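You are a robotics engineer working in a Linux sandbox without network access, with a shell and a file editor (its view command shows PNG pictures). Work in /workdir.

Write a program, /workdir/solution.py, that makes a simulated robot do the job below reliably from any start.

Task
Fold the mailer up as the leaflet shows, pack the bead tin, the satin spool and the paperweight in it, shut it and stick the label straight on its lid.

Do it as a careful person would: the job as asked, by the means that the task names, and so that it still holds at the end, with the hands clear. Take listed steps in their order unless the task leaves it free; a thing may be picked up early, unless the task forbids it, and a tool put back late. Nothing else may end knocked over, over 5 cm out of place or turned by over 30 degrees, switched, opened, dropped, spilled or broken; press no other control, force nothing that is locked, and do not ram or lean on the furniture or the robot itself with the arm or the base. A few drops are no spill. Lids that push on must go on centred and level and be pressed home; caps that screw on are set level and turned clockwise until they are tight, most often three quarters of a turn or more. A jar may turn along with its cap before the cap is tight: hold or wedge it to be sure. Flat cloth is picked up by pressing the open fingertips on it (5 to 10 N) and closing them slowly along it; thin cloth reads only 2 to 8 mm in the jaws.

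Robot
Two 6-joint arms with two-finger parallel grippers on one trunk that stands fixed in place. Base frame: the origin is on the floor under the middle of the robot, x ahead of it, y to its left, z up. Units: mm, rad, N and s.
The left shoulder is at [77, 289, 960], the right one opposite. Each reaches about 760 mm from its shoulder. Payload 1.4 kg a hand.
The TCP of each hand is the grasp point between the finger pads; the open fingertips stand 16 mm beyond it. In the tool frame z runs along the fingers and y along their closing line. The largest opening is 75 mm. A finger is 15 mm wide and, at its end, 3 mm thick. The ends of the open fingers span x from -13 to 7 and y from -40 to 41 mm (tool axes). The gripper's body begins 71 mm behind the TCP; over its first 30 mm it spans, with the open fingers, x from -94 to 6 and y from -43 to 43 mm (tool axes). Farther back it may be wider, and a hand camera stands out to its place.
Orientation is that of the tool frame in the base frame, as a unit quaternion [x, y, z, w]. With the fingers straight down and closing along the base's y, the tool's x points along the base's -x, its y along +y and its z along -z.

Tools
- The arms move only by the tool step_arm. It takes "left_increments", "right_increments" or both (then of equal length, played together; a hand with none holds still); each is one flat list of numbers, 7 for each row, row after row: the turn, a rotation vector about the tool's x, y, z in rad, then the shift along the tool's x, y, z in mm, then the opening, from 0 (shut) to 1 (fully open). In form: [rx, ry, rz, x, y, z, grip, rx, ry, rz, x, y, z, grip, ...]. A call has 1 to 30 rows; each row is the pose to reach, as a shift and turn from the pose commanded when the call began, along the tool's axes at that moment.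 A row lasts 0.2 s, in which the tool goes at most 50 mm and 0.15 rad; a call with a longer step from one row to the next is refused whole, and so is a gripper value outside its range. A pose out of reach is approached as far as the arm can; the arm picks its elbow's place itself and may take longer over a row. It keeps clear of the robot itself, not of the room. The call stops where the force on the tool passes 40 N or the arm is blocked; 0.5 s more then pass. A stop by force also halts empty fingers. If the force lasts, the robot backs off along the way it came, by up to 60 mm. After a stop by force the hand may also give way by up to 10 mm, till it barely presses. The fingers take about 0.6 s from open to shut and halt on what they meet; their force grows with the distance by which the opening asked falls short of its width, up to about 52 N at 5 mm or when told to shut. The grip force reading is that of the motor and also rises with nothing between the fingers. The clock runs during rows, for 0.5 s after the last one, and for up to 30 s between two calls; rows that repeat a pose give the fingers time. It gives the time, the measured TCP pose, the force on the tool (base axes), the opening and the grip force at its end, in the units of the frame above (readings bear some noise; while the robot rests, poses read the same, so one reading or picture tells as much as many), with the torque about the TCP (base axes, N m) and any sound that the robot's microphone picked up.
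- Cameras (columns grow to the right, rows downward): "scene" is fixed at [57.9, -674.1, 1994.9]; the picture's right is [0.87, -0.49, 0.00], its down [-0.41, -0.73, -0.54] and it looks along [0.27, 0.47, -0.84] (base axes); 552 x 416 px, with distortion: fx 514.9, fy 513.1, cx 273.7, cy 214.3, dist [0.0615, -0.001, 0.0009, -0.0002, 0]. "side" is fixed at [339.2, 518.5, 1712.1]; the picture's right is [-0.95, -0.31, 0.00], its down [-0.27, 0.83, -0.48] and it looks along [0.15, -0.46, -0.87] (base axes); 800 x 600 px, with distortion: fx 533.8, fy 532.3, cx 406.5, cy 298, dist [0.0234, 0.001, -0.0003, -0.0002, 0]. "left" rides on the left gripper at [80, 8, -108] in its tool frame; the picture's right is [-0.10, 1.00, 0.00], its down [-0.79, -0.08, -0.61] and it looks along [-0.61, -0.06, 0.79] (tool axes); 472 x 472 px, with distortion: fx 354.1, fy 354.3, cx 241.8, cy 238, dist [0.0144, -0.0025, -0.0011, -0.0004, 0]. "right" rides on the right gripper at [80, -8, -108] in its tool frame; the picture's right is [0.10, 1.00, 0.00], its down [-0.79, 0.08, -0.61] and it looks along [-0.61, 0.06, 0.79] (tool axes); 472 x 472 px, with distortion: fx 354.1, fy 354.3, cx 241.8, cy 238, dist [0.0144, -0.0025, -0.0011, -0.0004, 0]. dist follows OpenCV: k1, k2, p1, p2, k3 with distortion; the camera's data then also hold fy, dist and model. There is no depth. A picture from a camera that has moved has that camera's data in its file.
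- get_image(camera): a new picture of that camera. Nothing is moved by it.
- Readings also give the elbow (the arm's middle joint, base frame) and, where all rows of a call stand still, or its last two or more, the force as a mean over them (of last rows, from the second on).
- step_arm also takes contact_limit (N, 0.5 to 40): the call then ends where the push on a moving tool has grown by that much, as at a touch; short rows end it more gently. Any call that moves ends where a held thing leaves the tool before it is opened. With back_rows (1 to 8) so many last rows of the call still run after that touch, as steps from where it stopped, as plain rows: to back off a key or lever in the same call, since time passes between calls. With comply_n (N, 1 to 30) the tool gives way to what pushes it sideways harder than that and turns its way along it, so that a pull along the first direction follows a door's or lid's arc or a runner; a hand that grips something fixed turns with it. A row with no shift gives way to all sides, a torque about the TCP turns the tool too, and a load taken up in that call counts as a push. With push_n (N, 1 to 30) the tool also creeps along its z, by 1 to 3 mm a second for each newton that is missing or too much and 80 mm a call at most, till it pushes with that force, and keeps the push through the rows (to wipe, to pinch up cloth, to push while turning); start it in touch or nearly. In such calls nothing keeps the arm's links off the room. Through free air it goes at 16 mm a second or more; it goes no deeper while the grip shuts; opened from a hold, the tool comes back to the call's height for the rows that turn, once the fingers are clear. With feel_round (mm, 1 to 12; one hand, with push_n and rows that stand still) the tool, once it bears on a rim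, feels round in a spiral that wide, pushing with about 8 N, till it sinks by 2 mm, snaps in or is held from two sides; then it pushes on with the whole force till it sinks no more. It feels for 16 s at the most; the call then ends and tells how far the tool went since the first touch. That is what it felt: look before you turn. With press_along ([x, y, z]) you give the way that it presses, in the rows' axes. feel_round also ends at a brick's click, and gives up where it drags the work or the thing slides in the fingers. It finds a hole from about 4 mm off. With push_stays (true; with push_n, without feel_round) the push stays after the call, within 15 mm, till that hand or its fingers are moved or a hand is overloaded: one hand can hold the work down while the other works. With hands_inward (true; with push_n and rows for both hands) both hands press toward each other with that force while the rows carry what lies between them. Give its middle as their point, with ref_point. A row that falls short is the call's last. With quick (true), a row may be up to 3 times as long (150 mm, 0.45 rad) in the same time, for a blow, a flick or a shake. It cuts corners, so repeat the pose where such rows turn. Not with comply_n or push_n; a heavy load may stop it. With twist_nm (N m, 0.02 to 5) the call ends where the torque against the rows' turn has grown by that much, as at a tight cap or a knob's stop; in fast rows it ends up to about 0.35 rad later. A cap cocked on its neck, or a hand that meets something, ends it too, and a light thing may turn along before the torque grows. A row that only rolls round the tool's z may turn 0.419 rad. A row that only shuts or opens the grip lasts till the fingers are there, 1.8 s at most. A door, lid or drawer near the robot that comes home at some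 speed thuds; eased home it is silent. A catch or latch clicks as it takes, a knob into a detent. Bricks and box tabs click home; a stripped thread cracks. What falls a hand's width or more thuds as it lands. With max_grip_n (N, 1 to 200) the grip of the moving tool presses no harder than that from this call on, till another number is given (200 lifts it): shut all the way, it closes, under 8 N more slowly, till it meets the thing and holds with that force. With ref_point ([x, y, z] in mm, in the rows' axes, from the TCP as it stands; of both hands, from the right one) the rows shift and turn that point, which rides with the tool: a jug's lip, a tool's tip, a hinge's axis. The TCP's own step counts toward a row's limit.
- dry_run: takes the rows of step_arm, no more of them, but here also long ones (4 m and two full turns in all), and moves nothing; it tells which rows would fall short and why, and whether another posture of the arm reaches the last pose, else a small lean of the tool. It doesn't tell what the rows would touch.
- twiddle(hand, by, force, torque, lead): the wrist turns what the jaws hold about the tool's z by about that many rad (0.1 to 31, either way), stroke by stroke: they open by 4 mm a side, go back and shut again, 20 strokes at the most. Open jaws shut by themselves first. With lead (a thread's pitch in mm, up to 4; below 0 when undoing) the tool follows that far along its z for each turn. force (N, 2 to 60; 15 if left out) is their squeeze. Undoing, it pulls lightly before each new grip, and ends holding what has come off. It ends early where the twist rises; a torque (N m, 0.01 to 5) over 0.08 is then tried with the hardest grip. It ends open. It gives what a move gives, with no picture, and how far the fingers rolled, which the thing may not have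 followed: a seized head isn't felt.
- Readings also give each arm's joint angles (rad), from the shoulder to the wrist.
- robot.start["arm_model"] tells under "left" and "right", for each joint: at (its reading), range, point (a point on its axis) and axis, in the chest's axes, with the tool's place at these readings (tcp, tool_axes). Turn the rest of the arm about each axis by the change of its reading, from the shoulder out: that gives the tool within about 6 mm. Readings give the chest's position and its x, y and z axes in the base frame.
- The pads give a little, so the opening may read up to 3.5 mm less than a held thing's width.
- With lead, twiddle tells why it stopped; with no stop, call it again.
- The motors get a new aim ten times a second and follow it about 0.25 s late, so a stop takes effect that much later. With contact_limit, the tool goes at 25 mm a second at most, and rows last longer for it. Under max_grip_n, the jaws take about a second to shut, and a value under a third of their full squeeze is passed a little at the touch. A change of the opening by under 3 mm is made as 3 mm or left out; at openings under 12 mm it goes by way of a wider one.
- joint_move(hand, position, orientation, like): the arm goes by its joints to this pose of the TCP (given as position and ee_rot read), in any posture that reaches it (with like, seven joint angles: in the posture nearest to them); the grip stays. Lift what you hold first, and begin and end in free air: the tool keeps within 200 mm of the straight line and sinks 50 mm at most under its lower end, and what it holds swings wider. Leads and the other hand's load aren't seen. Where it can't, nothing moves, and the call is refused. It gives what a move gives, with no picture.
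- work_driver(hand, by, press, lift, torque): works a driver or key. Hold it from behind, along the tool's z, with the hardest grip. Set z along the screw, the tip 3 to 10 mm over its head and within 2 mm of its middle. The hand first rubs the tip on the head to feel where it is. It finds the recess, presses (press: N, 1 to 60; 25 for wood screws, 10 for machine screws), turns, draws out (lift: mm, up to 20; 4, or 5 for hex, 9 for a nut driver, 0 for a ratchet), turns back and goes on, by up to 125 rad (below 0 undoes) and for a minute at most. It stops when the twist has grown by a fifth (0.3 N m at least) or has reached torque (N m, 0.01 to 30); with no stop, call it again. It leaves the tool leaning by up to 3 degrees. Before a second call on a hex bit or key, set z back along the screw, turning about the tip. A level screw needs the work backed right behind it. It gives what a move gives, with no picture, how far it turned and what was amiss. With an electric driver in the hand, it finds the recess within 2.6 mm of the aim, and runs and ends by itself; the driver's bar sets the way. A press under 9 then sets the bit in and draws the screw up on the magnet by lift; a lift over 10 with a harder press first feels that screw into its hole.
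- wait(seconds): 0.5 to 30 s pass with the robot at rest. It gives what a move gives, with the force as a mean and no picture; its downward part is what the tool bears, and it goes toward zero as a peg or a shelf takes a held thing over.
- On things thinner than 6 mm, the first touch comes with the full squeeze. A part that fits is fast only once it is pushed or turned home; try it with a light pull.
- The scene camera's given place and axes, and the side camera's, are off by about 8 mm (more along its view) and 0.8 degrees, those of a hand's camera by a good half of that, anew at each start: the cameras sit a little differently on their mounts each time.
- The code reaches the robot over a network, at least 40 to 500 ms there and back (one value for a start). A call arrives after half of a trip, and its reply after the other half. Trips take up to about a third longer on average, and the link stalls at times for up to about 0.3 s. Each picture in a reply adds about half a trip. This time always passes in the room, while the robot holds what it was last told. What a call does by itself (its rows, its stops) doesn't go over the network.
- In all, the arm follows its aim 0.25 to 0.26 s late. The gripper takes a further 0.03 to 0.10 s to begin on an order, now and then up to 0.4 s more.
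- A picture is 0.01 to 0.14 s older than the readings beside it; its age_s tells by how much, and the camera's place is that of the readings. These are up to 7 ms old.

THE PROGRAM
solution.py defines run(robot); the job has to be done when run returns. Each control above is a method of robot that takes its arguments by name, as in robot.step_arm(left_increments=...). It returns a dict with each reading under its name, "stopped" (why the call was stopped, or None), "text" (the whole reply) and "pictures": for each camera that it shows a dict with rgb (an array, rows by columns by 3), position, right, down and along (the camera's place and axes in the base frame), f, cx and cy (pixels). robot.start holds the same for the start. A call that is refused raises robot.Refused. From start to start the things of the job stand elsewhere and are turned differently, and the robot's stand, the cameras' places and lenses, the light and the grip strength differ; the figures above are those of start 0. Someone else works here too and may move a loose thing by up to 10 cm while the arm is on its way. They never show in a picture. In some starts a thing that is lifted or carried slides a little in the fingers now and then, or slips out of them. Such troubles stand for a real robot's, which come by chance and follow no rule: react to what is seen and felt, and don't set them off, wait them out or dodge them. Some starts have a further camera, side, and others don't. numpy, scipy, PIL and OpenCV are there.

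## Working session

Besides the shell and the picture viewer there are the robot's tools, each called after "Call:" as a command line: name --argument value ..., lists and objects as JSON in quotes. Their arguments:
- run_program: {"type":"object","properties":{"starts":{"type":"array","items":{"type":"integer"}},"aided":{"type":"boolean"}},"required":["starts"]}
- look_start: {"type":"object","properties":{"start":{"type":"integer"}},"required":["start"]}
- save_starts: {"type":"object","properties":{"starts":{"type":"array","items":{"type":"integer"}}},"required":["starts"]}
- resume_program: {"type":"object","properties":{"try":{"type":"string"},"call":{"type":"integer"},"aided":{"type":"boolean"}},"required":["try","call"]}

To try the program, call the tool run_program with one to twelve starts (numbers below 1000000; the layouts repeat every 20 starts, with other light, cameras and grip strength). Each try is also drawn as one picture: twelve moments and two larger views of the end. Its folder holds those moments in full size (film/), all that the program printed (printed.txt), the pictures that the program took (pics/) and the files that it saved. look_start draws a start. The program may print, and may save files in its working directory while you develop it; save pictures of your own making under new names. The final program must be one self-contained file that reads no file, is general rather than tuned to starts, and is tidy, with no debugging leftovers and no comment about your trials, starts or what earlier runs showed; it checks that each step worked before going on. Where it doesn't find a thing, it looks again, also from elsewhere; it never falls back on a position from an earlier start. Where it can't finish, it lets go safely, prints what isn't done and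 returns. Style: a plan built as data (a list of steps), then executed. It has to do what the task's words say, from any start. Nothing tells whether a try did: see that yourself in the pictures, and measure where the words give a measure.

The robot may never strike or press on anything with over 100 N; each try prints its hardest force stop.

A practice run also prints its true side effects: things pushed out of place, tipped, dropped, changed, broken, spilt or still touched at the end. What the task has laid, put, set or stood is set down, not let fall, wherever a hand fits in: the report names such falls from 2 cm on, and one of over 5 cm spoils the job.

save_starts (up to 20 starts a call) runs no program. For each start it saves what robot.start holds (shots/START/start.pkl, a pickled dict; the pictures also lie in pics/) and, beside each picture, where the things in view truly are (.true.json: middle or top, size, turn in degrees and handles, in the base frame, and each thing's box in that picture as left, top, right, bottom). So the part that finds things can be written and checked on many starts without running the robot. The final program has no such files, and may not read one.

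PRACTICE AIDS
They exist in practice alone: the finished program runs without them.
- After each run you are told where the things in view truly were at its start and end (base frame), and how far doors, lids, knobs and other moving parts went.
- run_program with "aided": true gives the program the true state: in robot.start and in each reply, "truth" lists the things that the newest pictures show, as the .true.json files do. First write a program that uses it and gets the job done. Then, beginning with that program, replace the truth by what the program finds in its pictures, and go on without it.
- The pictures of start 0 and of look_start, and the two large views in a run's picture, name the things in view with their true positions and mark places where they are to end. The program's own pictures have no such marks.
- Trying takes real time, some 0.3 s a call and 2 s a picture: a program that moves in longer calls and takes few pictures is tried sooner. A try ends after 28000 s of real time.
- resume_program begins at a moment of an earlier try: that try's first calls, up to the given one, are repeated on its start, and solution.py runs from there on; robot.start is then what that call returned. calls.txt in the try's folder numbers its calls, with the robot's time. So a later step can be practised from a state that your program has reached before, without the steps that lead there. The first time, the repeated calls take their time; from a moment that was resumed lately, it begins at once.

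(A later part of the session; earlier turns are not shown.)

```bash
cd /workdir && wc -l src/* && cat src/60_fold.py
```

```text
   106 src/10_geom.py
    91 src/15_cam.py
   264 src/20_arm.py
    99 src/30_blank.py
   136 src/32_model.py
    86 src/34_find.py
   134 src/36_see.py
    21 src/40_job.py
   181 src/45_look.py
   173 src/50_moves.py
   109 src/55_shift.py
   374 src/60_fold.py
    51 src/70_pack.py
    55 src/75_lid.py
    65 src/78_label.py
   106 src/80_plan.py
    12 src/90_run.py
  2063 total

    # ------------------------------------------------------------ ways to fold

    def follow(self, arm, keys, step=4.0):
        """Play a stroke; the other hand, if it pins the mailer, braces against it."""
        rows = {arm: arm.line(*[stop for key in keys for stop in (key.opening, key.press, key.pose)], step=step)}
        if self.down:
            holder = self.other(arm)
            rows[holder], pose = [], holder.goal
            for q, _, wrench in rows[arm]:
                brace = self.bracing(pose, self.down, Key(Pose(arm.true_chain(q)[0]), 0, Press(wrench[:3])))
                rows[holder].append((holder.aim, holder.grip, brace.wrench(pose)))
        try:
            return self.play(rows)
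        except Slipped:
            return self.follow(arm, keys[-1:] * 3)

    def pin(self, arm, key, down):
        """Hold the mailer down with the fingertips."""
        self.travel(arm, key.backed(45).pose, key.opening)
        self.move(arm, key.backed(8).pose, step=10)
        if key.pinch:
            self.move(arm, key.pose, key.pose, 0.0, *[key.pose] * 4, step=4)
        self.move(arm, key.pose, Press(-down * Z), key.pose, key.pose, step=3)
        self.holder, self.down = arm.name, down

    def unpin(self, arm, key):
        if key.pinch:
            self.move(arm, Press(), arm.goal, arm.goal, key.opening, *[arm.goal] * 3)
        self.move(arm, Press(), arm.goal, arm.goal.shifted(6 * Z), arm.goal.shifted(-45 * arm.goal.R[:, 2]), step=8)
        self.holder, self.down = None, 0

    def catch_key(self, name, along, length, R, angle, out=0.0, up=0.0, squeeze=0.0, down=0.0, lift=0.0):
        """The outer fingertip of the open hand against a panel's far edge. R is given in the crease's frame."""
        crease, opening = self.crease(name, along), 24.0
        corner = vec(-6 * np.sign(R[2, 0]) * min(1, 7 * abs(R[2, 0])), opening / 2 * np.sign(R[0, 1]), 0)
        radial = vec(cosd(angle), 0, sind(angle))
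        edge = length * radial + vec(out, 0, up - CARD / 2 + 2.7 * abs(R[2, 1]))
        force = lift * np.cross(radial, Y) - squeeze * radial - down * Z
        return Key(crease * Pose(edge - R @ corner, R), opening, Press(crease.R @ force, corner), {name: angle})

    def touch_keys(self, name, spot, Rs, opening, finger, angles, moment=0.0, about=None):
        """For each of these turns of the hand, the Key with a fingertip (0: both) at a spot of a panel, where it touches
        the face or its rim, and presses so as to turn the crease named by about. A moment below 0 is one on the inner face."""
        poses = panel_poses(self.box, {**self.angles, **angles})
        panel, crease = poses[name], poses[PANELS[about or name][0]] * CREASES[about or name]
        way = np.copysign(1, moment)
        panel = panel * Pose((0, 0, CARD * (way < 0)), np.diag([1, 1, way]))
        points, directions = np.hstack([finger_edges(opening, side) for side in ((finger,) if finger else (-1, 1))])
        face = COVER if name == "lid" and self.angles["tuck"] < 20 else PANELS[name][3]
        tip, outline, each = vec(0, opening / 2 * finger, 0), Slab(Pose(), face, -99, 99), np.arange(len(Rs))
        local = vec(*spot, 0) + (points - tip) @ Rs.swapaxes(1, 2) @ panel.R
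        beyond = local[..., :2] @ outline.normals.T - outline.offsets
        heights = np.where(beyond.max(axis=2) <= 0, local[..., 2], -1000)
        first, near = heights.argmax(axis=1), heights > heights.max(axis=1, keepdims=True) - 0.3
        places, at = panel((*spot, 0)) - np.outer(heights[each, first], panel.R[:, 2]) - Rs @ tip, near @ points / near.sum(axis=1)[:, None]
        places[:, 2] = np.maximum(places[:, 2], TABLE - (Rs[:, 2] @ points.T).min(axis=1))
        rims = np.cross(Z, outline.normals[beyond[each, first].argmax(axis=1)] @ np.eye(2, 3)) @ panel.R.T
        across = unit(np.cross(rims, (Rs @ directions[first, :, None])[..., 0]))
        normals = np.where(points[first, 2:] < 0, across * np.sign(across @ panel.R[:, 2:]), panel.R[:, 2])
        levers = way * np.cross(places + (Rs @ at[..., None])[..., 0] - crease.p, crease.R[:, 1])
        slants = np.degrees(np.arccos(np.clip((normals * unit(levers)).sum(axis=1), -1, 1)))
        ways = unit(normals + 0.22 * unit(levers))
        forces = ways * abs(moment) / np.maximum((ways * levers).sum(axis=1), 0.4 * np.linalg.norm(levers, axis=1))[:, None]
        return [Key(Pose(p, R), opening, Press(f, a), angles, slant) for p, R, f, a, slant in zip(places, Rs, forces, at, slants)]

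    def best_turns(self, arm, stages, touching, finger, other_rows, depth):
        """From Keys for each stage of a stroke, choose one a stage: with room, square to the panel, and turning little."""
        totals, paths, last = None, None, None
        for keys in stages:
            keys = [key for key in keys if key.slant < 58 and key.press.at[2] > -depth and key.pose((0, 0, -85))[2] > TABLE + 25]
            rows, joints = self.key_rows(arm, keys) if keys else ([], np.zeros(0))
            fit = np.nonzero(joints > 0.08)[0]
            if not len(fit):
                return np.inf, None
            keys, rows = [keys[i] for i in fit], [rows[i] for i in fit]
            room = np.min([120 * joints[fit], *self.room(arm, rows, keys[0].angles, touching, other_rows, finger).values()], axis=0)
            costs = np.maximum(0, 22 - room) ** 2 / 12 + [max(0, key.slant - 15) ** 2 / 90 + (key.press.at[2] / 12) ** 2 for key in keys]
            q = np.array([row[0] for row in rows])
            if paths is None:
                totals, paths = costs, [[key] for key in keys]
            else:
                change = (((q[:, None] - last)[..., 3:] / 0.3) ** 2).sum(axis=2)
                both = totals + change + 0.1 * change ** 2
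                totals, paths = costs + both.min(axis=1), [paths[i] + [key] for i, key in zip(both.argmin(axis=1), keys)]
            last = q
        return totals.min() / len(stages), paths[totals.argmin()]

    def push_keys(self, arm, name, spot, about, peak, grip, bends, touching, other_rows):
        """A stroke that folds a crease up to the peak and lets it spring back: (cost, keys). Panels between bend under load."""
        start = self.angles[about]
        moment = strength(about) * (1 if peak > start else -0.4)

        def keys_at(Rs, a, load):
            angles = {about: a, **bends(a, load)}
            return self.touch_keys(name, spot, Rs, *grip, angles, float(load) * moment, about)

        radius = CREASES[about].inv()((*spot, 0))[0]
        angles = self.to_and_fro(start, peak, max(7, np.degrees(10 / radius)))
        marks = np.linspace(min(angles)[0], max(angles)[0], 3 + int(abs(peak - start) / 28))
        loads = np.interp(marks, *np.transpose(sorted(angles[:np.argmax([load for _, load in angles]) + 1])))
        cost, path = self.best_turns(arm, [keys_at(self.box.R @ HANDS, *state) for state in zip(marks, loads)], touching, grip[1], other_rows, 15 if "ear" in name else 32)
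        if path is None:
            return cost, None
        turns = Slerp(marks, Rotation.from_matrix([key.pose.R for key in path]))
        keys = [keys_at(turns([a]).as_matrix(), a, load)[0] for a, load in angles]
        keys[[a for a, _ in angles].index(peak)].peak = True
        keys = [keys[0].backed(30), *keys, keys[-1].backed(30)]
        return cost + max(0, 8 - self.rate(arm, keys, touching)[0]) ** 2 / 12, keys

    def push(self, places, about, peak, pin_spots, grips=((0, 0),), bends=lambda a, load: {}, also=(), dwell=0, down=14.0):
        """Fold a crease by pushing at one of these (arm, panel, spot), while the other hand pins the mailer."""
        tried = [(*self.push_keys(arm, name, spot, about, peak, grip, bends, [name, *also], []), arm, name, spot, grip)
                 for arm, name, spot in places for grip in grips]
        best = (np.inf,)
        for cost, keys, arm, name, spot, grip in sorted(tried, key=lambda t: t[0])[:6]:
            if cost + 2 < best[0]:
                holder = self.other(arm)
                score, pin = self.best_pin(holder, pin_spots, down, keys)
                if pin and score < 8:
                    cost, keys = self.push_keys(arm, name, spot, about, peak, grip, bends, [name, *also], self.key_rows(holder, [pin])[0])
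                    score, pin = self.best_pin(holder, pin_spots, down, keys) if keys else (-np.inf, None)
                best = min(best, (cost + max(0, 16 - score) ** 2 / 20, arm, keys, pin, name, grip, score), key=lambda b: b[0])
        LOG('  push', about, round(peak), [round(t[0], 1) for t in tried], best[0], best[4:], best[0] < 99 and (best[1].name, self.rate(best[1], best[2], [best[4], *also]), 'slant', [round(k.slant) for k in best[2][2::3]]))
        return best[0], lambda: self.perform(*best[1:4], down, dwell)

    def stroke(self, options, touching, spots, down=14.0, at_peak=None):
        """Of these (arm, keys), play the one that leaves most room, while the other hand pins the mailer at one of the spots."""
        rated = sorted(((*self.rate(arm, keys, touching), i) for i, (arm, keys) in enumerate(options)), key=lambda r: -min(r[0], 16) + 0.01 * r[2])
        best = (-np.inf,)
        for room, what, i in rated[:5]:
            if min(room, 16) > best[0] + 2 and room > -20:
                arm, keys = options[i]
                score, pin = self.best_pin(self.other(arm), spots, down, keys)
                best = max(best, (min(room, score, 16), i, pin, room, what), key=lambda b: b[0])
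        LOG('  stroke', touching, best[:2], best[3:], [(round(r[0]), r[1], r[2]) for r in rated[:6]])
        return 16 - best[0], lambda: self.perform(*options[best[1]], best[2], down, at_peak=at_peak)

    def enter(self, arm, keys):
        """Begin a stroke. If it begins by catching an edge, do that till the edge stays on the fingertip. Tells which Key is next."""
        held = [i + 1 for i, key in enumerate(keys) if key.holds]
        for _ in range(5):
            self.travel(arm, keys[0].pose, keys[0].opening)
            if not held:
                return 1
            self.follow(arm, keys[1:held[0]]); show(self,'caught',arm)
            if np.linalg.norm(arm.pose.p - arm.goal.p) < 14:
                return held[0]
            self.move(arm, arm.goal.shifted(20 * Z), Press(), arm.goal.shifted(25 * Z), step=8)
        raise Failed("the card's edge keeps slipping off the finger")

    def track(self, arm, keys):
        """Play a stroke a little at a time, waiting for the card, and aim off by what the fingertips miss. Tells how far off."""
        off, part = np.zeros(3), []
        for i, key in enumerate(keys):
            part.append(key)
            if len(part) < 2 and not (key.firm or key.peak):
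                continue
            for _ in range(4):
                self.follow(arm, [step.aimed(off) for step in part]); (i // 2 % PARTS == 0 or key.peak or _) and show(self,str([round(v) for k,v in (key.angles or {}).items()][:2]),arm)
                miss, way = key.pose.p - arm.pose.p, unit(key.press.force)
                there, blocked = miss @ way < (2.5 if key.firm or key.peak else 6), (arm.felt - key.press.force) @ way > 9
                if blocked and not there and i > 0.7 * len(keys):
                    return off
                if not (blocked or there and key.peak):
                    off = off + 0.7 * miss
                    across = off - off @ way * way
                    off = np.clip(off @ way, -15, 40) * way + across / max(1, np.linalg.norm(across) / 14)
                if there or blocked:
                    break
                part = [key, key]
            if miss @ way > 12 and not key.peak:
                raise Failed("the card does not give way")
            part = []
        return off

    def perform(self, arm, keys, pin, down, dwell=0, at_peak=None):
        """Pin the mailer, play a stroke with a pause at its peak, and take both hands away."""
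        holder, top = self.other(arm), [key.peak for key in keys].index(True) + 1
        self.stirred |= set(keys[top - 1].angles)
        self.pin(holder, pin, down); show(self,'pin',holder)
        off = self.track(arm, keys[self.enter(arm, keys):top])
        if dwell:
            self.read(self.robot.wait(seconds=dwell))
        rest = [key.aimed(off * 0.5 ** (i + 1)) for i, key in enumerate(keys[top:])]
        if at_peak:
            at_peak(arm)
        self.follow(arm, rest, step=7); show(self,'off')
        self.angles.update({name: a if at_peak else max(self.angles[name], rest_after(a) + min(8, dwell / 2)) for name, a in keys[top - 1].angles.items()})
        self.leave(arm)
        self.unpin(holder, pin)
        self.leave(holder)

    def to_and_fro(self, start, peak, short=8.0):
        """Angles up from a little short of where a crease rests and back to short of where it will, with the share of its full load."""
        if peak < start:
            out = [(a, np.clip((a - start) / (peak - start), 0, 1)) for a in np.linspace(start + short, peak, 6)]
            return out + out[-2:0:-1]
        rest = max(start, rest_after(peak))
        up = np.linspace(start - short if start else 0, peak, 2 + int((peak - start) / 11))
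        back = np.linspace(peak, rest - short, 3 + int((peak - rest) / 14))[1:]
        return [(a, np.clip((a - start) / max(10, peak_for(start) - start), 0, 1)) for a in up] + [(a, max(0, (a - rest) / (peak - rest))) for a in back]

    def lift_keys(self, name, along, length, R, peak):
        """Catch a flat panel's far edge with a fingertip, lift it till it takes a set, and let it down again."""
        key, lift = partial(self.catch_key, name, along, length, R), strength(name) / length
        keys = [key(0, 5, 30), key(0, 5, 5), key(0, 5), key(0, 5, 0, 0, 4), key(0, 0, 0, 11, 4), key(0, 0, 0, 11, 4)]
        for a in np.arange(0, peak + 1, 7):
            keys.append(key(a, 0, 0, np.interp(a, (0, 7, 30, 60), (9, 8, 5.5, 2.5)), 0, lift * min(1, a / 14)))
            keys[-1].holds, keys[-1].peak = a == 21, a == peak
        rest = rest_after(peak)
        return keys + [key(a, 0, 0, 2) for a in np.linspace(peak, rest, 4)[1:]] + [key(rest), key(rest, 7)]

    def around(self, keys, away):
        """A stroke with its way in from above and its way out."""
        return [keys[0].shifted(away + 30 * Z), keys[0].shifted(away), *keys, keys[-1].shifted(away), keys[-1].shifted(away + 30 * Z)]

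    def astride(self, name, spot, R, angles, opening=0.0, force=(0, 0, 0)):
        """The Key with the pads either side of a panel's spot. R is given in the flat blank's frame."""
        panel = panel_poses(self.box, {**self.angles, **angles})[name]
        return Key(panel * Pose(vec(*spot, CARD / 2) - R @ PAD, R), opening, Press(panel.R @ force, PAD), angles)

    def ear_keys(self, ear, tilt):
        """Catch a flat ear's edge so that it takes a set, get the outer finger under it, and lift it to a tilt."""
        (x, y), crease, start, keys = np.sign(PANELS[ear][1]), self.crease(ear), self.angles[ear], []
        if start < 10:
            start, keys = 8, self.lift_keys(ear, 11 * x * y, 50.4, turn(Y, 10) @ hand(-90 * y), 28)
            keys[10].peak = False
        for t in np.linspace(0, 1, 6):
            a, R = start - 8 + t * (tilt + 8 - start), turn(Y, 10 + t * (80 - tilt)) @ hand(-90 * y)
            spot = CREASES[ear]((47 - 12 * t, (11 - 18 * t) * x * y, 0))[:2]
            keys += self.touch_keys(ear, spot, (crease.R @ R)[None], 24, np.sign(R[0, 1]), {ear: a}, min(1, 2 * t) * strength(ear))
            if len(keys) == 1:
                keys = self.around(keys, 4 * crease.R[:, 0])[:3]
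        return keys

    def scoop_keys(self, ear, tilt, roll, peak):
        """Slide the outer finger in under a lifted back ear, and lift the back wall with it."""
        y, axis, low = np.sign(PANELS[ear][1][1]), self.crease("back wall"), self.angles["back wall"]
        keys = self.ear_keys(ear, tilt) if low < 8 else []
        R = self.crease(ear).R @ turn(Y, 90 - tilt) @ hand(-90 * y)
        place, corner = self.box((98, y * (EAR_Y + 4), 2.7 * cosd(tilt))), vec(0, -12 * np.sign(R[2, 1]), 0)
        keys += [Key(Pose(place - R @ corner, R), 24, Press(-push * y * self.box.R[:, 1], corner), {ear: tilt}) for push in (2, 4)]
        for a, load in self.to_and_fro(0, peak)[1:]:
            raised, rolled = hinge(axis.p, -axis.R[:, 1], a), turn(-axis.R[:, 1], roll * a) @ R
            force = load * strength("back wall") / 40 * raised.R @ self.box.R @ vec(0, -0.8 * y, 1)
            keys.append(Key(Pose(raised(place) - rolled @ corner, rolled), 24, Press(force, corner), {"back wall": a, ear: tilt}))
            keys[-1].peak = a == peak
        return keys + [keys[-1].backed(50)]

    def handle_keys(self, ear, tilt, spins, peak):
        """Pinch a lifted front ear, raise the front wall by it, and leave the ear flat again."""
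        y, low, keys, gone = np.sign(PANELS[ear][1][1]), self.angles["front wall"], self.ear_keys(ear, tilt), 0

        def pinch(a, e, spin, load=0.0, opening=0.0):
            R = CREASES[ear].R @ turn(Y, 90) @ hand(-90 * y) @ turn(Y, -spin)
            force = turn(X, -y * e) @ Z * load * strength("front wall") / 41
            return self.astride(ear, (-95, y * 112), R, {"front wall": a, ear: e}, opening, force)

        near = pinch(low, tilt, spins[0], opening=14)
        keys += [near.shifted(near.pose.R[:, 1] * 5 * np.sign(near.pose.R[2, 1]))] + [pinch(low, tilt, spins[0])] * 4
        for a, load in self.to_and_fro(low, peak, -4)[1:]:
            gone = max(gone, (a - low) / (peak - low))
            keys.append(pinch(a, tilt - (tilt + 12) * gone ** 1.5, np.interp(gone, (0, 1), spins), load))
            keys[-1].peak = a == peak
        free = pinch(a, 0, spins[1], opening=20)
        return keys + [pinch(a, 0, spins[1]), free, free, free.backed(45)]

    def start_wall(self, end):
        """Raise a flat wall part way by one of its ears."""
        ears, x = [f"{arm.name} {end} ear" for arm in self.arms], 1 if end == "back" else -1
        if end == "back":
            strokes = [partial(self.scoop_keys, tilt=tilt, roll=roll, peak=76) for tilt in (38, 32, 45) for roll in (0.6, 0.52, 0.45)]
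        else:
            strokes = [partial(self.handle_keys, tilt=tilt, spins=spins, peak=100) for tilt in (48, 58) for spins in product((20, 0), (45, 60, 75, 30))]
        return self.stroke([(arm, stroke(ear)) for stroke in strokes for arm, ear in zip(self.arms, ears)], ears + [end + " wall"],
                           [(x * u, v) for u in (35, 22, 10, -10) for v in (-70, -45, -20, 0, 20, 45, 70)], 16)

    def flap_spots(self):
        return [(x, s * y) for x in (-15, 15) for y in (40, 130, 160, 185) for s in (-1, 1)]

    def wall_stroke(self, end):
        """How far to fold a wall and how long to hold it there. Folded ears would meet the floor beyond the upright."""
        return (95, 0) if max(self.angles[f"{side} {end} ear"] for side in SIDES) > 45 else ({"front": 152, "back": 170}[end], 13)

    def raise_front(self):
        (peak, dwell), places = self.wall_stroke("front"), [(arm, "front wall", (-101, y)) for arm in self.arms for y in (-28, 28)]
        return self.push(places, "front wall", peak, self.flap_spots(), ((24, 1), (24, -1)), dwell=dwell, down=20)

    def lift_back(self):
        """Push at the tuck flap, as long as the lid hangs over the back wall."""
        places = [(arm, "lid", (x, arm.side * 55)) for arm in self.arms for x in (238, 250)]
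        return self.push(places, "back wall", 122, self.flap_spots(), bends=lambda a, load: {"lid": self.angles["lid"] + 8 * load}, also=["tuck"])

    def raise_back(self):
        """Push at the lid's root. The lid comes to lie on the front wall, which bends it back."""
        def bends(a, load):
            root, front = HALF_X + WALL * cosd(a), self.angles["front wall"]
            over = np.degrees(np.arctan2(WALL * (sind(front) - sind(a)) + 3, -HALF_X - WALL * cosd(front) - root)) % 360
            return {"lid": min(self.angles["lid"], over - a) if a > 120 else self.angles["lid"]}

        peak, dwell = self.wall_stroke("back")
        places = [(arm, "lid", (x, arm.side * y)) for arm in self.arms for x, y in ((130, 62), (142, 62), (130, 40))]
        return self.push(places, "back wall", peak, self.flap_spots(), bends=bends, also=["left lid wing", "right lid wing"], dwell=dwell, down=18)

    def fold_ear(self, ear):
        """Push at the ear's foot, where that does not tip its wall."""
        x, y = np.sign(PANELS[ear][1])
        return self.push([(arm, ear, (x * 63, y * 127)) for arm in self.arms], ear, 150, self.flap_spots(), dwell=4 if self.angles[ear] < 60 else 25, down=12)

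    def flap_angles(self, side, outer, rolled):
        return {side + " outer wall": outer, side + " wall top": rolled / 2, side + " inner wall": rolled / 2}

    def start_side(self, side):
        """Catch a side flap's far edge and crease its inner wall."""
        s, inner = 1 if side == "left" else -1, side + " inner wall"
        strokes = [self.lift_keys(inner, along, 61.4, turn(Y, 10) @ hand(-90 * s), 77) for along in (0, -12, 12)]
        return self.stroke([(getattr(self, side), keys + [keys[-1].backed(45)]) for keys in strokes], [inner], self.flap_spots(), 16)

    def roll_keys(self, side, x, pitch):
        """Push a side flap up and over with the inner finger, and bring it down towards the outer one. A flap that has been
        rolled before and has sprung up again is stood upright by the outer finger."""
        s, inner, outer = 1 if side == "left" else -1, side + " inner wall", side + " outer wall"
        low, bent, crease = self.angles[outer], self.angles[inner] + self.angles[side + " wall top"], self.crease(outer)
        states = [(low, bent - 10, 0), (low, bent, 0), (low, bent + 10, 0.5)] + [(a, bent + 22, 1) for a in np.linspace(low + 2, 91, 3 + int((91 - low) / 9))]
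        again = bent > 75
        keys = []
        for a, b, load in states * (not again) + [(91, b, 1) for b in np.arange(172, bent + (-6 if again else 26), -8)[::-1]]:
            lean = np.interp(a + b, (45, 120, 195, 245), (34, 20, 18, 0))
            R = crease.R @ turn(Y, lean) @ hand(-90 * s) @ turn(Y, np.interp(a, (5, 70), (0, -pitch)))
            finger = -np.sign((crease.R.T @ R)[0, 1])
            spot = np.interp(a, (5, 70), (x / 2, x)), s * np.interp(a + b, (40, 70, 140, 185, 215, 270), (207, 198, 198, 207, 207, 192))
            key, = self.touch_keys(inner, spot, R[None], 0, finger, self.flap_angles(side, a, b), load * strength(outer), outer if a < 91 else inner)
            tip, reach = key.pose.p, (0.5 - crease.inv()(key.pose.p)[0]) / cosd(lean)
            key.opening = np.interp(a + b, (70, 140), (14, 60)) if a < 91 else min(72, reach + np.interp(b, (80, 100), (15, 0)))
            key.press.at[1] += key.opening / 2 * finger
            key.pose.p = tip - R @ vec(0, key.opening / 2 * finger, 0)
            if a == 91:
                key.press.force = key.press.force * Z - 2.3 * crease.R[:, 0]
            keys.append(key)
        if again:
            keys = [Key(hinge(crease.p, crease.R[:, 1], 91 - a) * keys[0].pose, keys[0].opening, angles=self.flap_angles(side, a, bent))
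                    for a in np.arange(low - 6, 88, 8)] + keys
        keys[-1].peak = True
        free = Key(keys[-1].pose.shifted(3 * crease.R[:, 0]), 26, angles=keys[-1].angles)
        return [keys[0].backed(35), keys[0].backed(15)] + keys + [free, free.shifted(45 * Z - 25 * free.pose.R[:, 2])]

    def nibble(self, arm):
        """Pinch a rolled side till its tabs are over their slots, wipe down it, and ease off so that they can sink in."""
        for opening, force, count in ((0.0, 0, 12), (0.0, 8, 4), (8.5, 8, 10), (8.5, 0, 3), (11.0, 0, 7), (14.0, 0, 6)):
            try:
                self.move(arm, opening, Press(-force * Z), *[arm.goal if force else Pose(arm.pose.p, arm.goal.R)] * count)
            except Slipped:
                pass
            show(self, 'nib %d %d ff%.1f' % (opening, force, self.reply[arm.name + '_finger_force']), arm)

    def roll_side(self, side):
        self.done.discard(side + " tabs")
        return self.stroke([(getattr(self, side), self.roll_keys(side, x, pitch)) for x in (-18, -26, -10) for pitch in (20, 26, 32)],
                           [f"{side} {name}" for name in ("inner wall", "wall top", "outer wall", "front ear", "back ear")], "front wall", 8, self.nibble)

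    def seat(self, side):
        """Press on a rolled side, so that its tabs go all the way into their slots."""
        def press():
            at = self.reach(arm, key); show(self, 'seat', arm)
            self.move(arm, *[stop for force in (6, 12, 18, 18) for stop in (Press(-force * Z), *[at.pose] * 5)]); show(self, 'seated', arm)
            self.unpin(arm, at); show(self, 'off')
            self.leave(arm)
            self.done.add(side + " tabs")

        keys = [(arm, Key(self.box * Pose((x, SIDES[side] * 82, WALL + CARD + 1), hand(yaw) @ turn(X, lean)), 0), abs(lean) / 5 + abs(x) / 10)
                for arm in self.arms for x in (0, -15, -28) for yaw in (-90, -70, 70, 90) for lean in (-12, 0, 12)]
        cost, arm, key = self.best_key(keys, [f"{side} {name}" for name in ("wall top", "inner wall", "outer wall", "front ear", "back ear")])
        return cost, press
```

```bash
cd /workdir && cat src/80_plan.py src/90_run.py dev/x1.py dev/e1.py dev/e2.py
```

```text
    # ------------------------------------------------------------ working through the plan

    def near(self, place):
        off = self.box.p - place.p
        return abs(off[0]) < 15 and abs(off[1]) < 45 and abs(wrap(self.box.yaw - place.yaw)) < 8

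    def attempt(self, step):
        """Slide the mailer to the first of the step's places that leaves the hands room, and do the step."""
        here, options, first = self.box, [], self.tries[step.name] // 2
        for i in range(len(step.places)):
            place = self.free_place(*step.places[(first + i) % len(step.places)])
            self.box = here if self.near(place) else place
            options.append((*step.way(self), place))
            self.box = here
            LOG('  option', place.p[:2], round(place.yaw), round(options[-1][0], 1))
            if options[-1][0] <= step.fair:
                break
        cost, action, place = min(options, key=lambda option: option[0]) if options else (*step.way(self), None)
        if place and not self.near(place):
            for _ in range(3):
                if not self.near(place):
                    self.shift(place)
            cost, action = step.way(self)
        if cost > 60:
            raise Failed("the hands have no room for it")
        action()

    def work(self, steps):
        """Do each step till it is seen to be done, having made good what it needs."""
        for step in steps:
            while not step.done(self, self.tries[step.name]):
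                if self.tries[step.name] >= step.tries:
                    raise Unfinished(f"could not {step.name}")
                self.work(step.needs)
                LOG('##', step.name, self.tries[step.name], 'call', self.robot.n)
                try:
                    self.attempt(step)
                except (Failed, self.robot.Refused) as trouble:
                    print(f"{step.name}: {trouble}"); LOG('!! ', step.name, trouble)
                    self.let_go()
                self.tries[step.name] += 1
                if "set up" in self.done:
                    self.look()

    def rolled(self, side):
        return self.angles[side + " wall top"] + self.angles[side + " inner wall"]

    def locked(self, side):
        return self.angles[side + " outer wall"] >= 82 and self.rolled(side) >= 165


# ---------------------------------------------------------------- the plan

# done(job, tries) tells whether the step has worked; way(job) gives how tight it is and the action. places are those
# (x, y, yaw) that the mailer may be slid to for it, fair is the tightness at which a place is taken without more ado.
Step = namedtuple("Step", "name done way places fair needs tries", defaults=((), 12, (), 5))

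ASKEW = [(370, 40, -25), (345, 40, -25), (400, 40, 0), (370, 40, 25)]
SQUARE = {"right": [(383, 200, 0), (365, 200, -10), (400, 200, 10), (383, 40, 0)],
          "left": [(385, -20, 0), (385, -100, 0), (365, -60, -10), (400, -60, 10)]}
NEAR = [(360, 40, 0), (380, 40, -12), (380, 40, 12)]
PACKING = [(360, 70, -28), (345, 40, -35), (375, 40, -15)]
LABELLING = [(385, 100, -25), (385, 100, -40), (385, 100, 0), (385, 100, 20)]


def bent(panel, angle):
    """Card springs back, so a little less is asked for after each try."""
    return lambda job, tries: job.angles[panel] >= angle - 2 * tries


def noted(what):
    return lambda job, tries: what in job.done


def ear_steps(places, *sides):
    return [Step(f"fold in the {ear}", bent(ear, 80), partial(Job.fold_ear, ear=ear), places, 20)
            for end in ("back", "front") for side in sides for ear in [f"{side} {end} ear"]]


def side_steps(side):
    places = SQUARE[side]
    start = Step(f"crease the {side} side", lambda job, tries: job.rolled(side) >= 25 - tries, partial(Job.start_side, side=side), places, 22)
    walls = [Step("square the front wall", bent("front wall", 86), Job.raise_front, places, 30),
             Step("square the back wall", bent("back wall", 86), Job.raise_back, places, 45)]
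    roll = Step(f"roll the {side} side", lambda job, tries: job.locked(side), partial(Job.roll_side, side=side), places, 16,
                [start, *ear_steps(places, side), *walls])
    return [roll, Step(f"lock the {side} tabs", lambda job, tries: job.locked(side) and side + " tabs" in job.done,
                       partial(Job.seat, side=side), places, 20, [roll])]


FLAPS = [Step("fold the tuck flap", bent("tuck", 62), Job.fold_tuck, NEAR, 30),
         *[Step(f"fold the {side} wing", bent(side + " lid wing", 88), partial(Job.fold_wing, side=side), NEAR, 20) for side in SIDES]]
PLAN = [Step("find the things", noted("set up"), Job.set_up, tries=3),
        Step("start the back wall", bent("back wall", 22), partial(Job.start_wall, end="back"), ASKEW),
        Step("start the front wall", bent("front wall", 30), partial(Job.start_wall, end="front"), ASKEW),
        Step("lift the back wall", bent("back wall", 52), Job.lift_back, ASKEW),
        Step("raise the back wall", bent("back wall", 86), Job.raise_back, ASKEW),
        Step("raise the front wall", bent("front wall", 86), Job.raise_front, ASKEW),
        *ear_steps(SQUARE["right"], "right", "left"), *side_steps("right"), *side_steps("left"),
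        *[Step(f"pack the {name}", noted(name), partial(Job.pack, name=name, y=y, layer=layer), PACKING, 20)
          for name, y, layer in (("paperweight", 33, 0), ("satin spool", -33, 0), ("bead tin", 33, 1))],
        *FLAPS,
        Step("shut the lid", bent("lid", 86), Job.shut, LABELLING, 14, FLAPS),
        Step("lay the label on the lid", noted("label"), Job.lay_label, LABELLING, 24),
        Step("press the label on", noted("label pressed"), Job.press_label)]


def run(robot):
    job = Job(robot)
    for i, step in enumerate(PLAN):
        try:
            job.work([step])
        except (Unfinished, Failed, robot.Refused) as trouble:
            job.let_go()
            print(f"Stopped: {trouble}. Not done: {'; '.join(step.name for step in PLAN[i:])}.")
            return
    print("The mailer is folded, packed, shut and labelled.")

def tabs(j, tag, arm, side='right'):
    T = j.robot.truth; g = lambda n: (T['mailer %s %s' % (side, n)]['now'], '' if 'mailer %s %s' % (side, n) in j.robot.fresh else '?')
    B = j.box.inv(); (w, a), (i, b), (o, c) = g('wall top'), g('inner wall'), g('outer wall')
    LOG(f"T {tag} wt{w}{a} iw{i}{b} sum{w+i:.1f} ow{o}{c} op{arm.opening} ff{j.reply[arm.name+'_finger_force']} at{B(arm.pose.p)} f{B.R @ arm.felt}".replace('[ ', '[').replace('  ', ' '))
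def mv(j, arm, *stops, **k):
    try: return j.move(arm, *stops, **k)
    except Slipped: LOG('T slipped'); return ''
def entered(j): return tru(j, 'right wall top') > 72.3 and tru(j, 'right wall top') + tru(j, 'right inner wall') > 178
def nibble(j, arm):
    def hold(tag, n=8, op=0.0, **k): mv(j, arm, op, *[arm.goal] * n, **k); tabs(j, tag, arm)
    mv(j, arm, 0.0, Press(), *[arm.goal] * 6, max_grip_n=200); tabs(j, 'full', arm)
    hold('ease', 4, max_grip_n=4)
    for f, g in ((0, 4), (4, 4), (4, 4), (7, 4), (7, 4), (7, 10), (9, 10), (9, 16)):
        at = Pose(arm.pose.p, arm.goal.R)
        rock = [at * hinge(PAD, Y, a) for a in (6, -6, 6, -6, 0)]
        mv(j, arm, 0.0, Press(-f * Z), *rock, swing=3, max_grip_n=g); tabs(j, f'rock{f},{g}', arm)
        if arm.pose.p[2] < TABLE + 12: break
    mv(j, arm, Press(), *[Pose(arm.pose.p, arm.goal.R)] * 2)
    hold('end', 6, 14.0, max_grip_n=200)
    raise Unfinished('exp')
Job.nibble = nibble
def experiment(j):
    j.tries = Counter(j.tries); j.cameras = []
    j.roll_side('right')[1]()

def experiment(j):
    whole(j)

def experiment(j):
    whole(j, "roll the right side")
```

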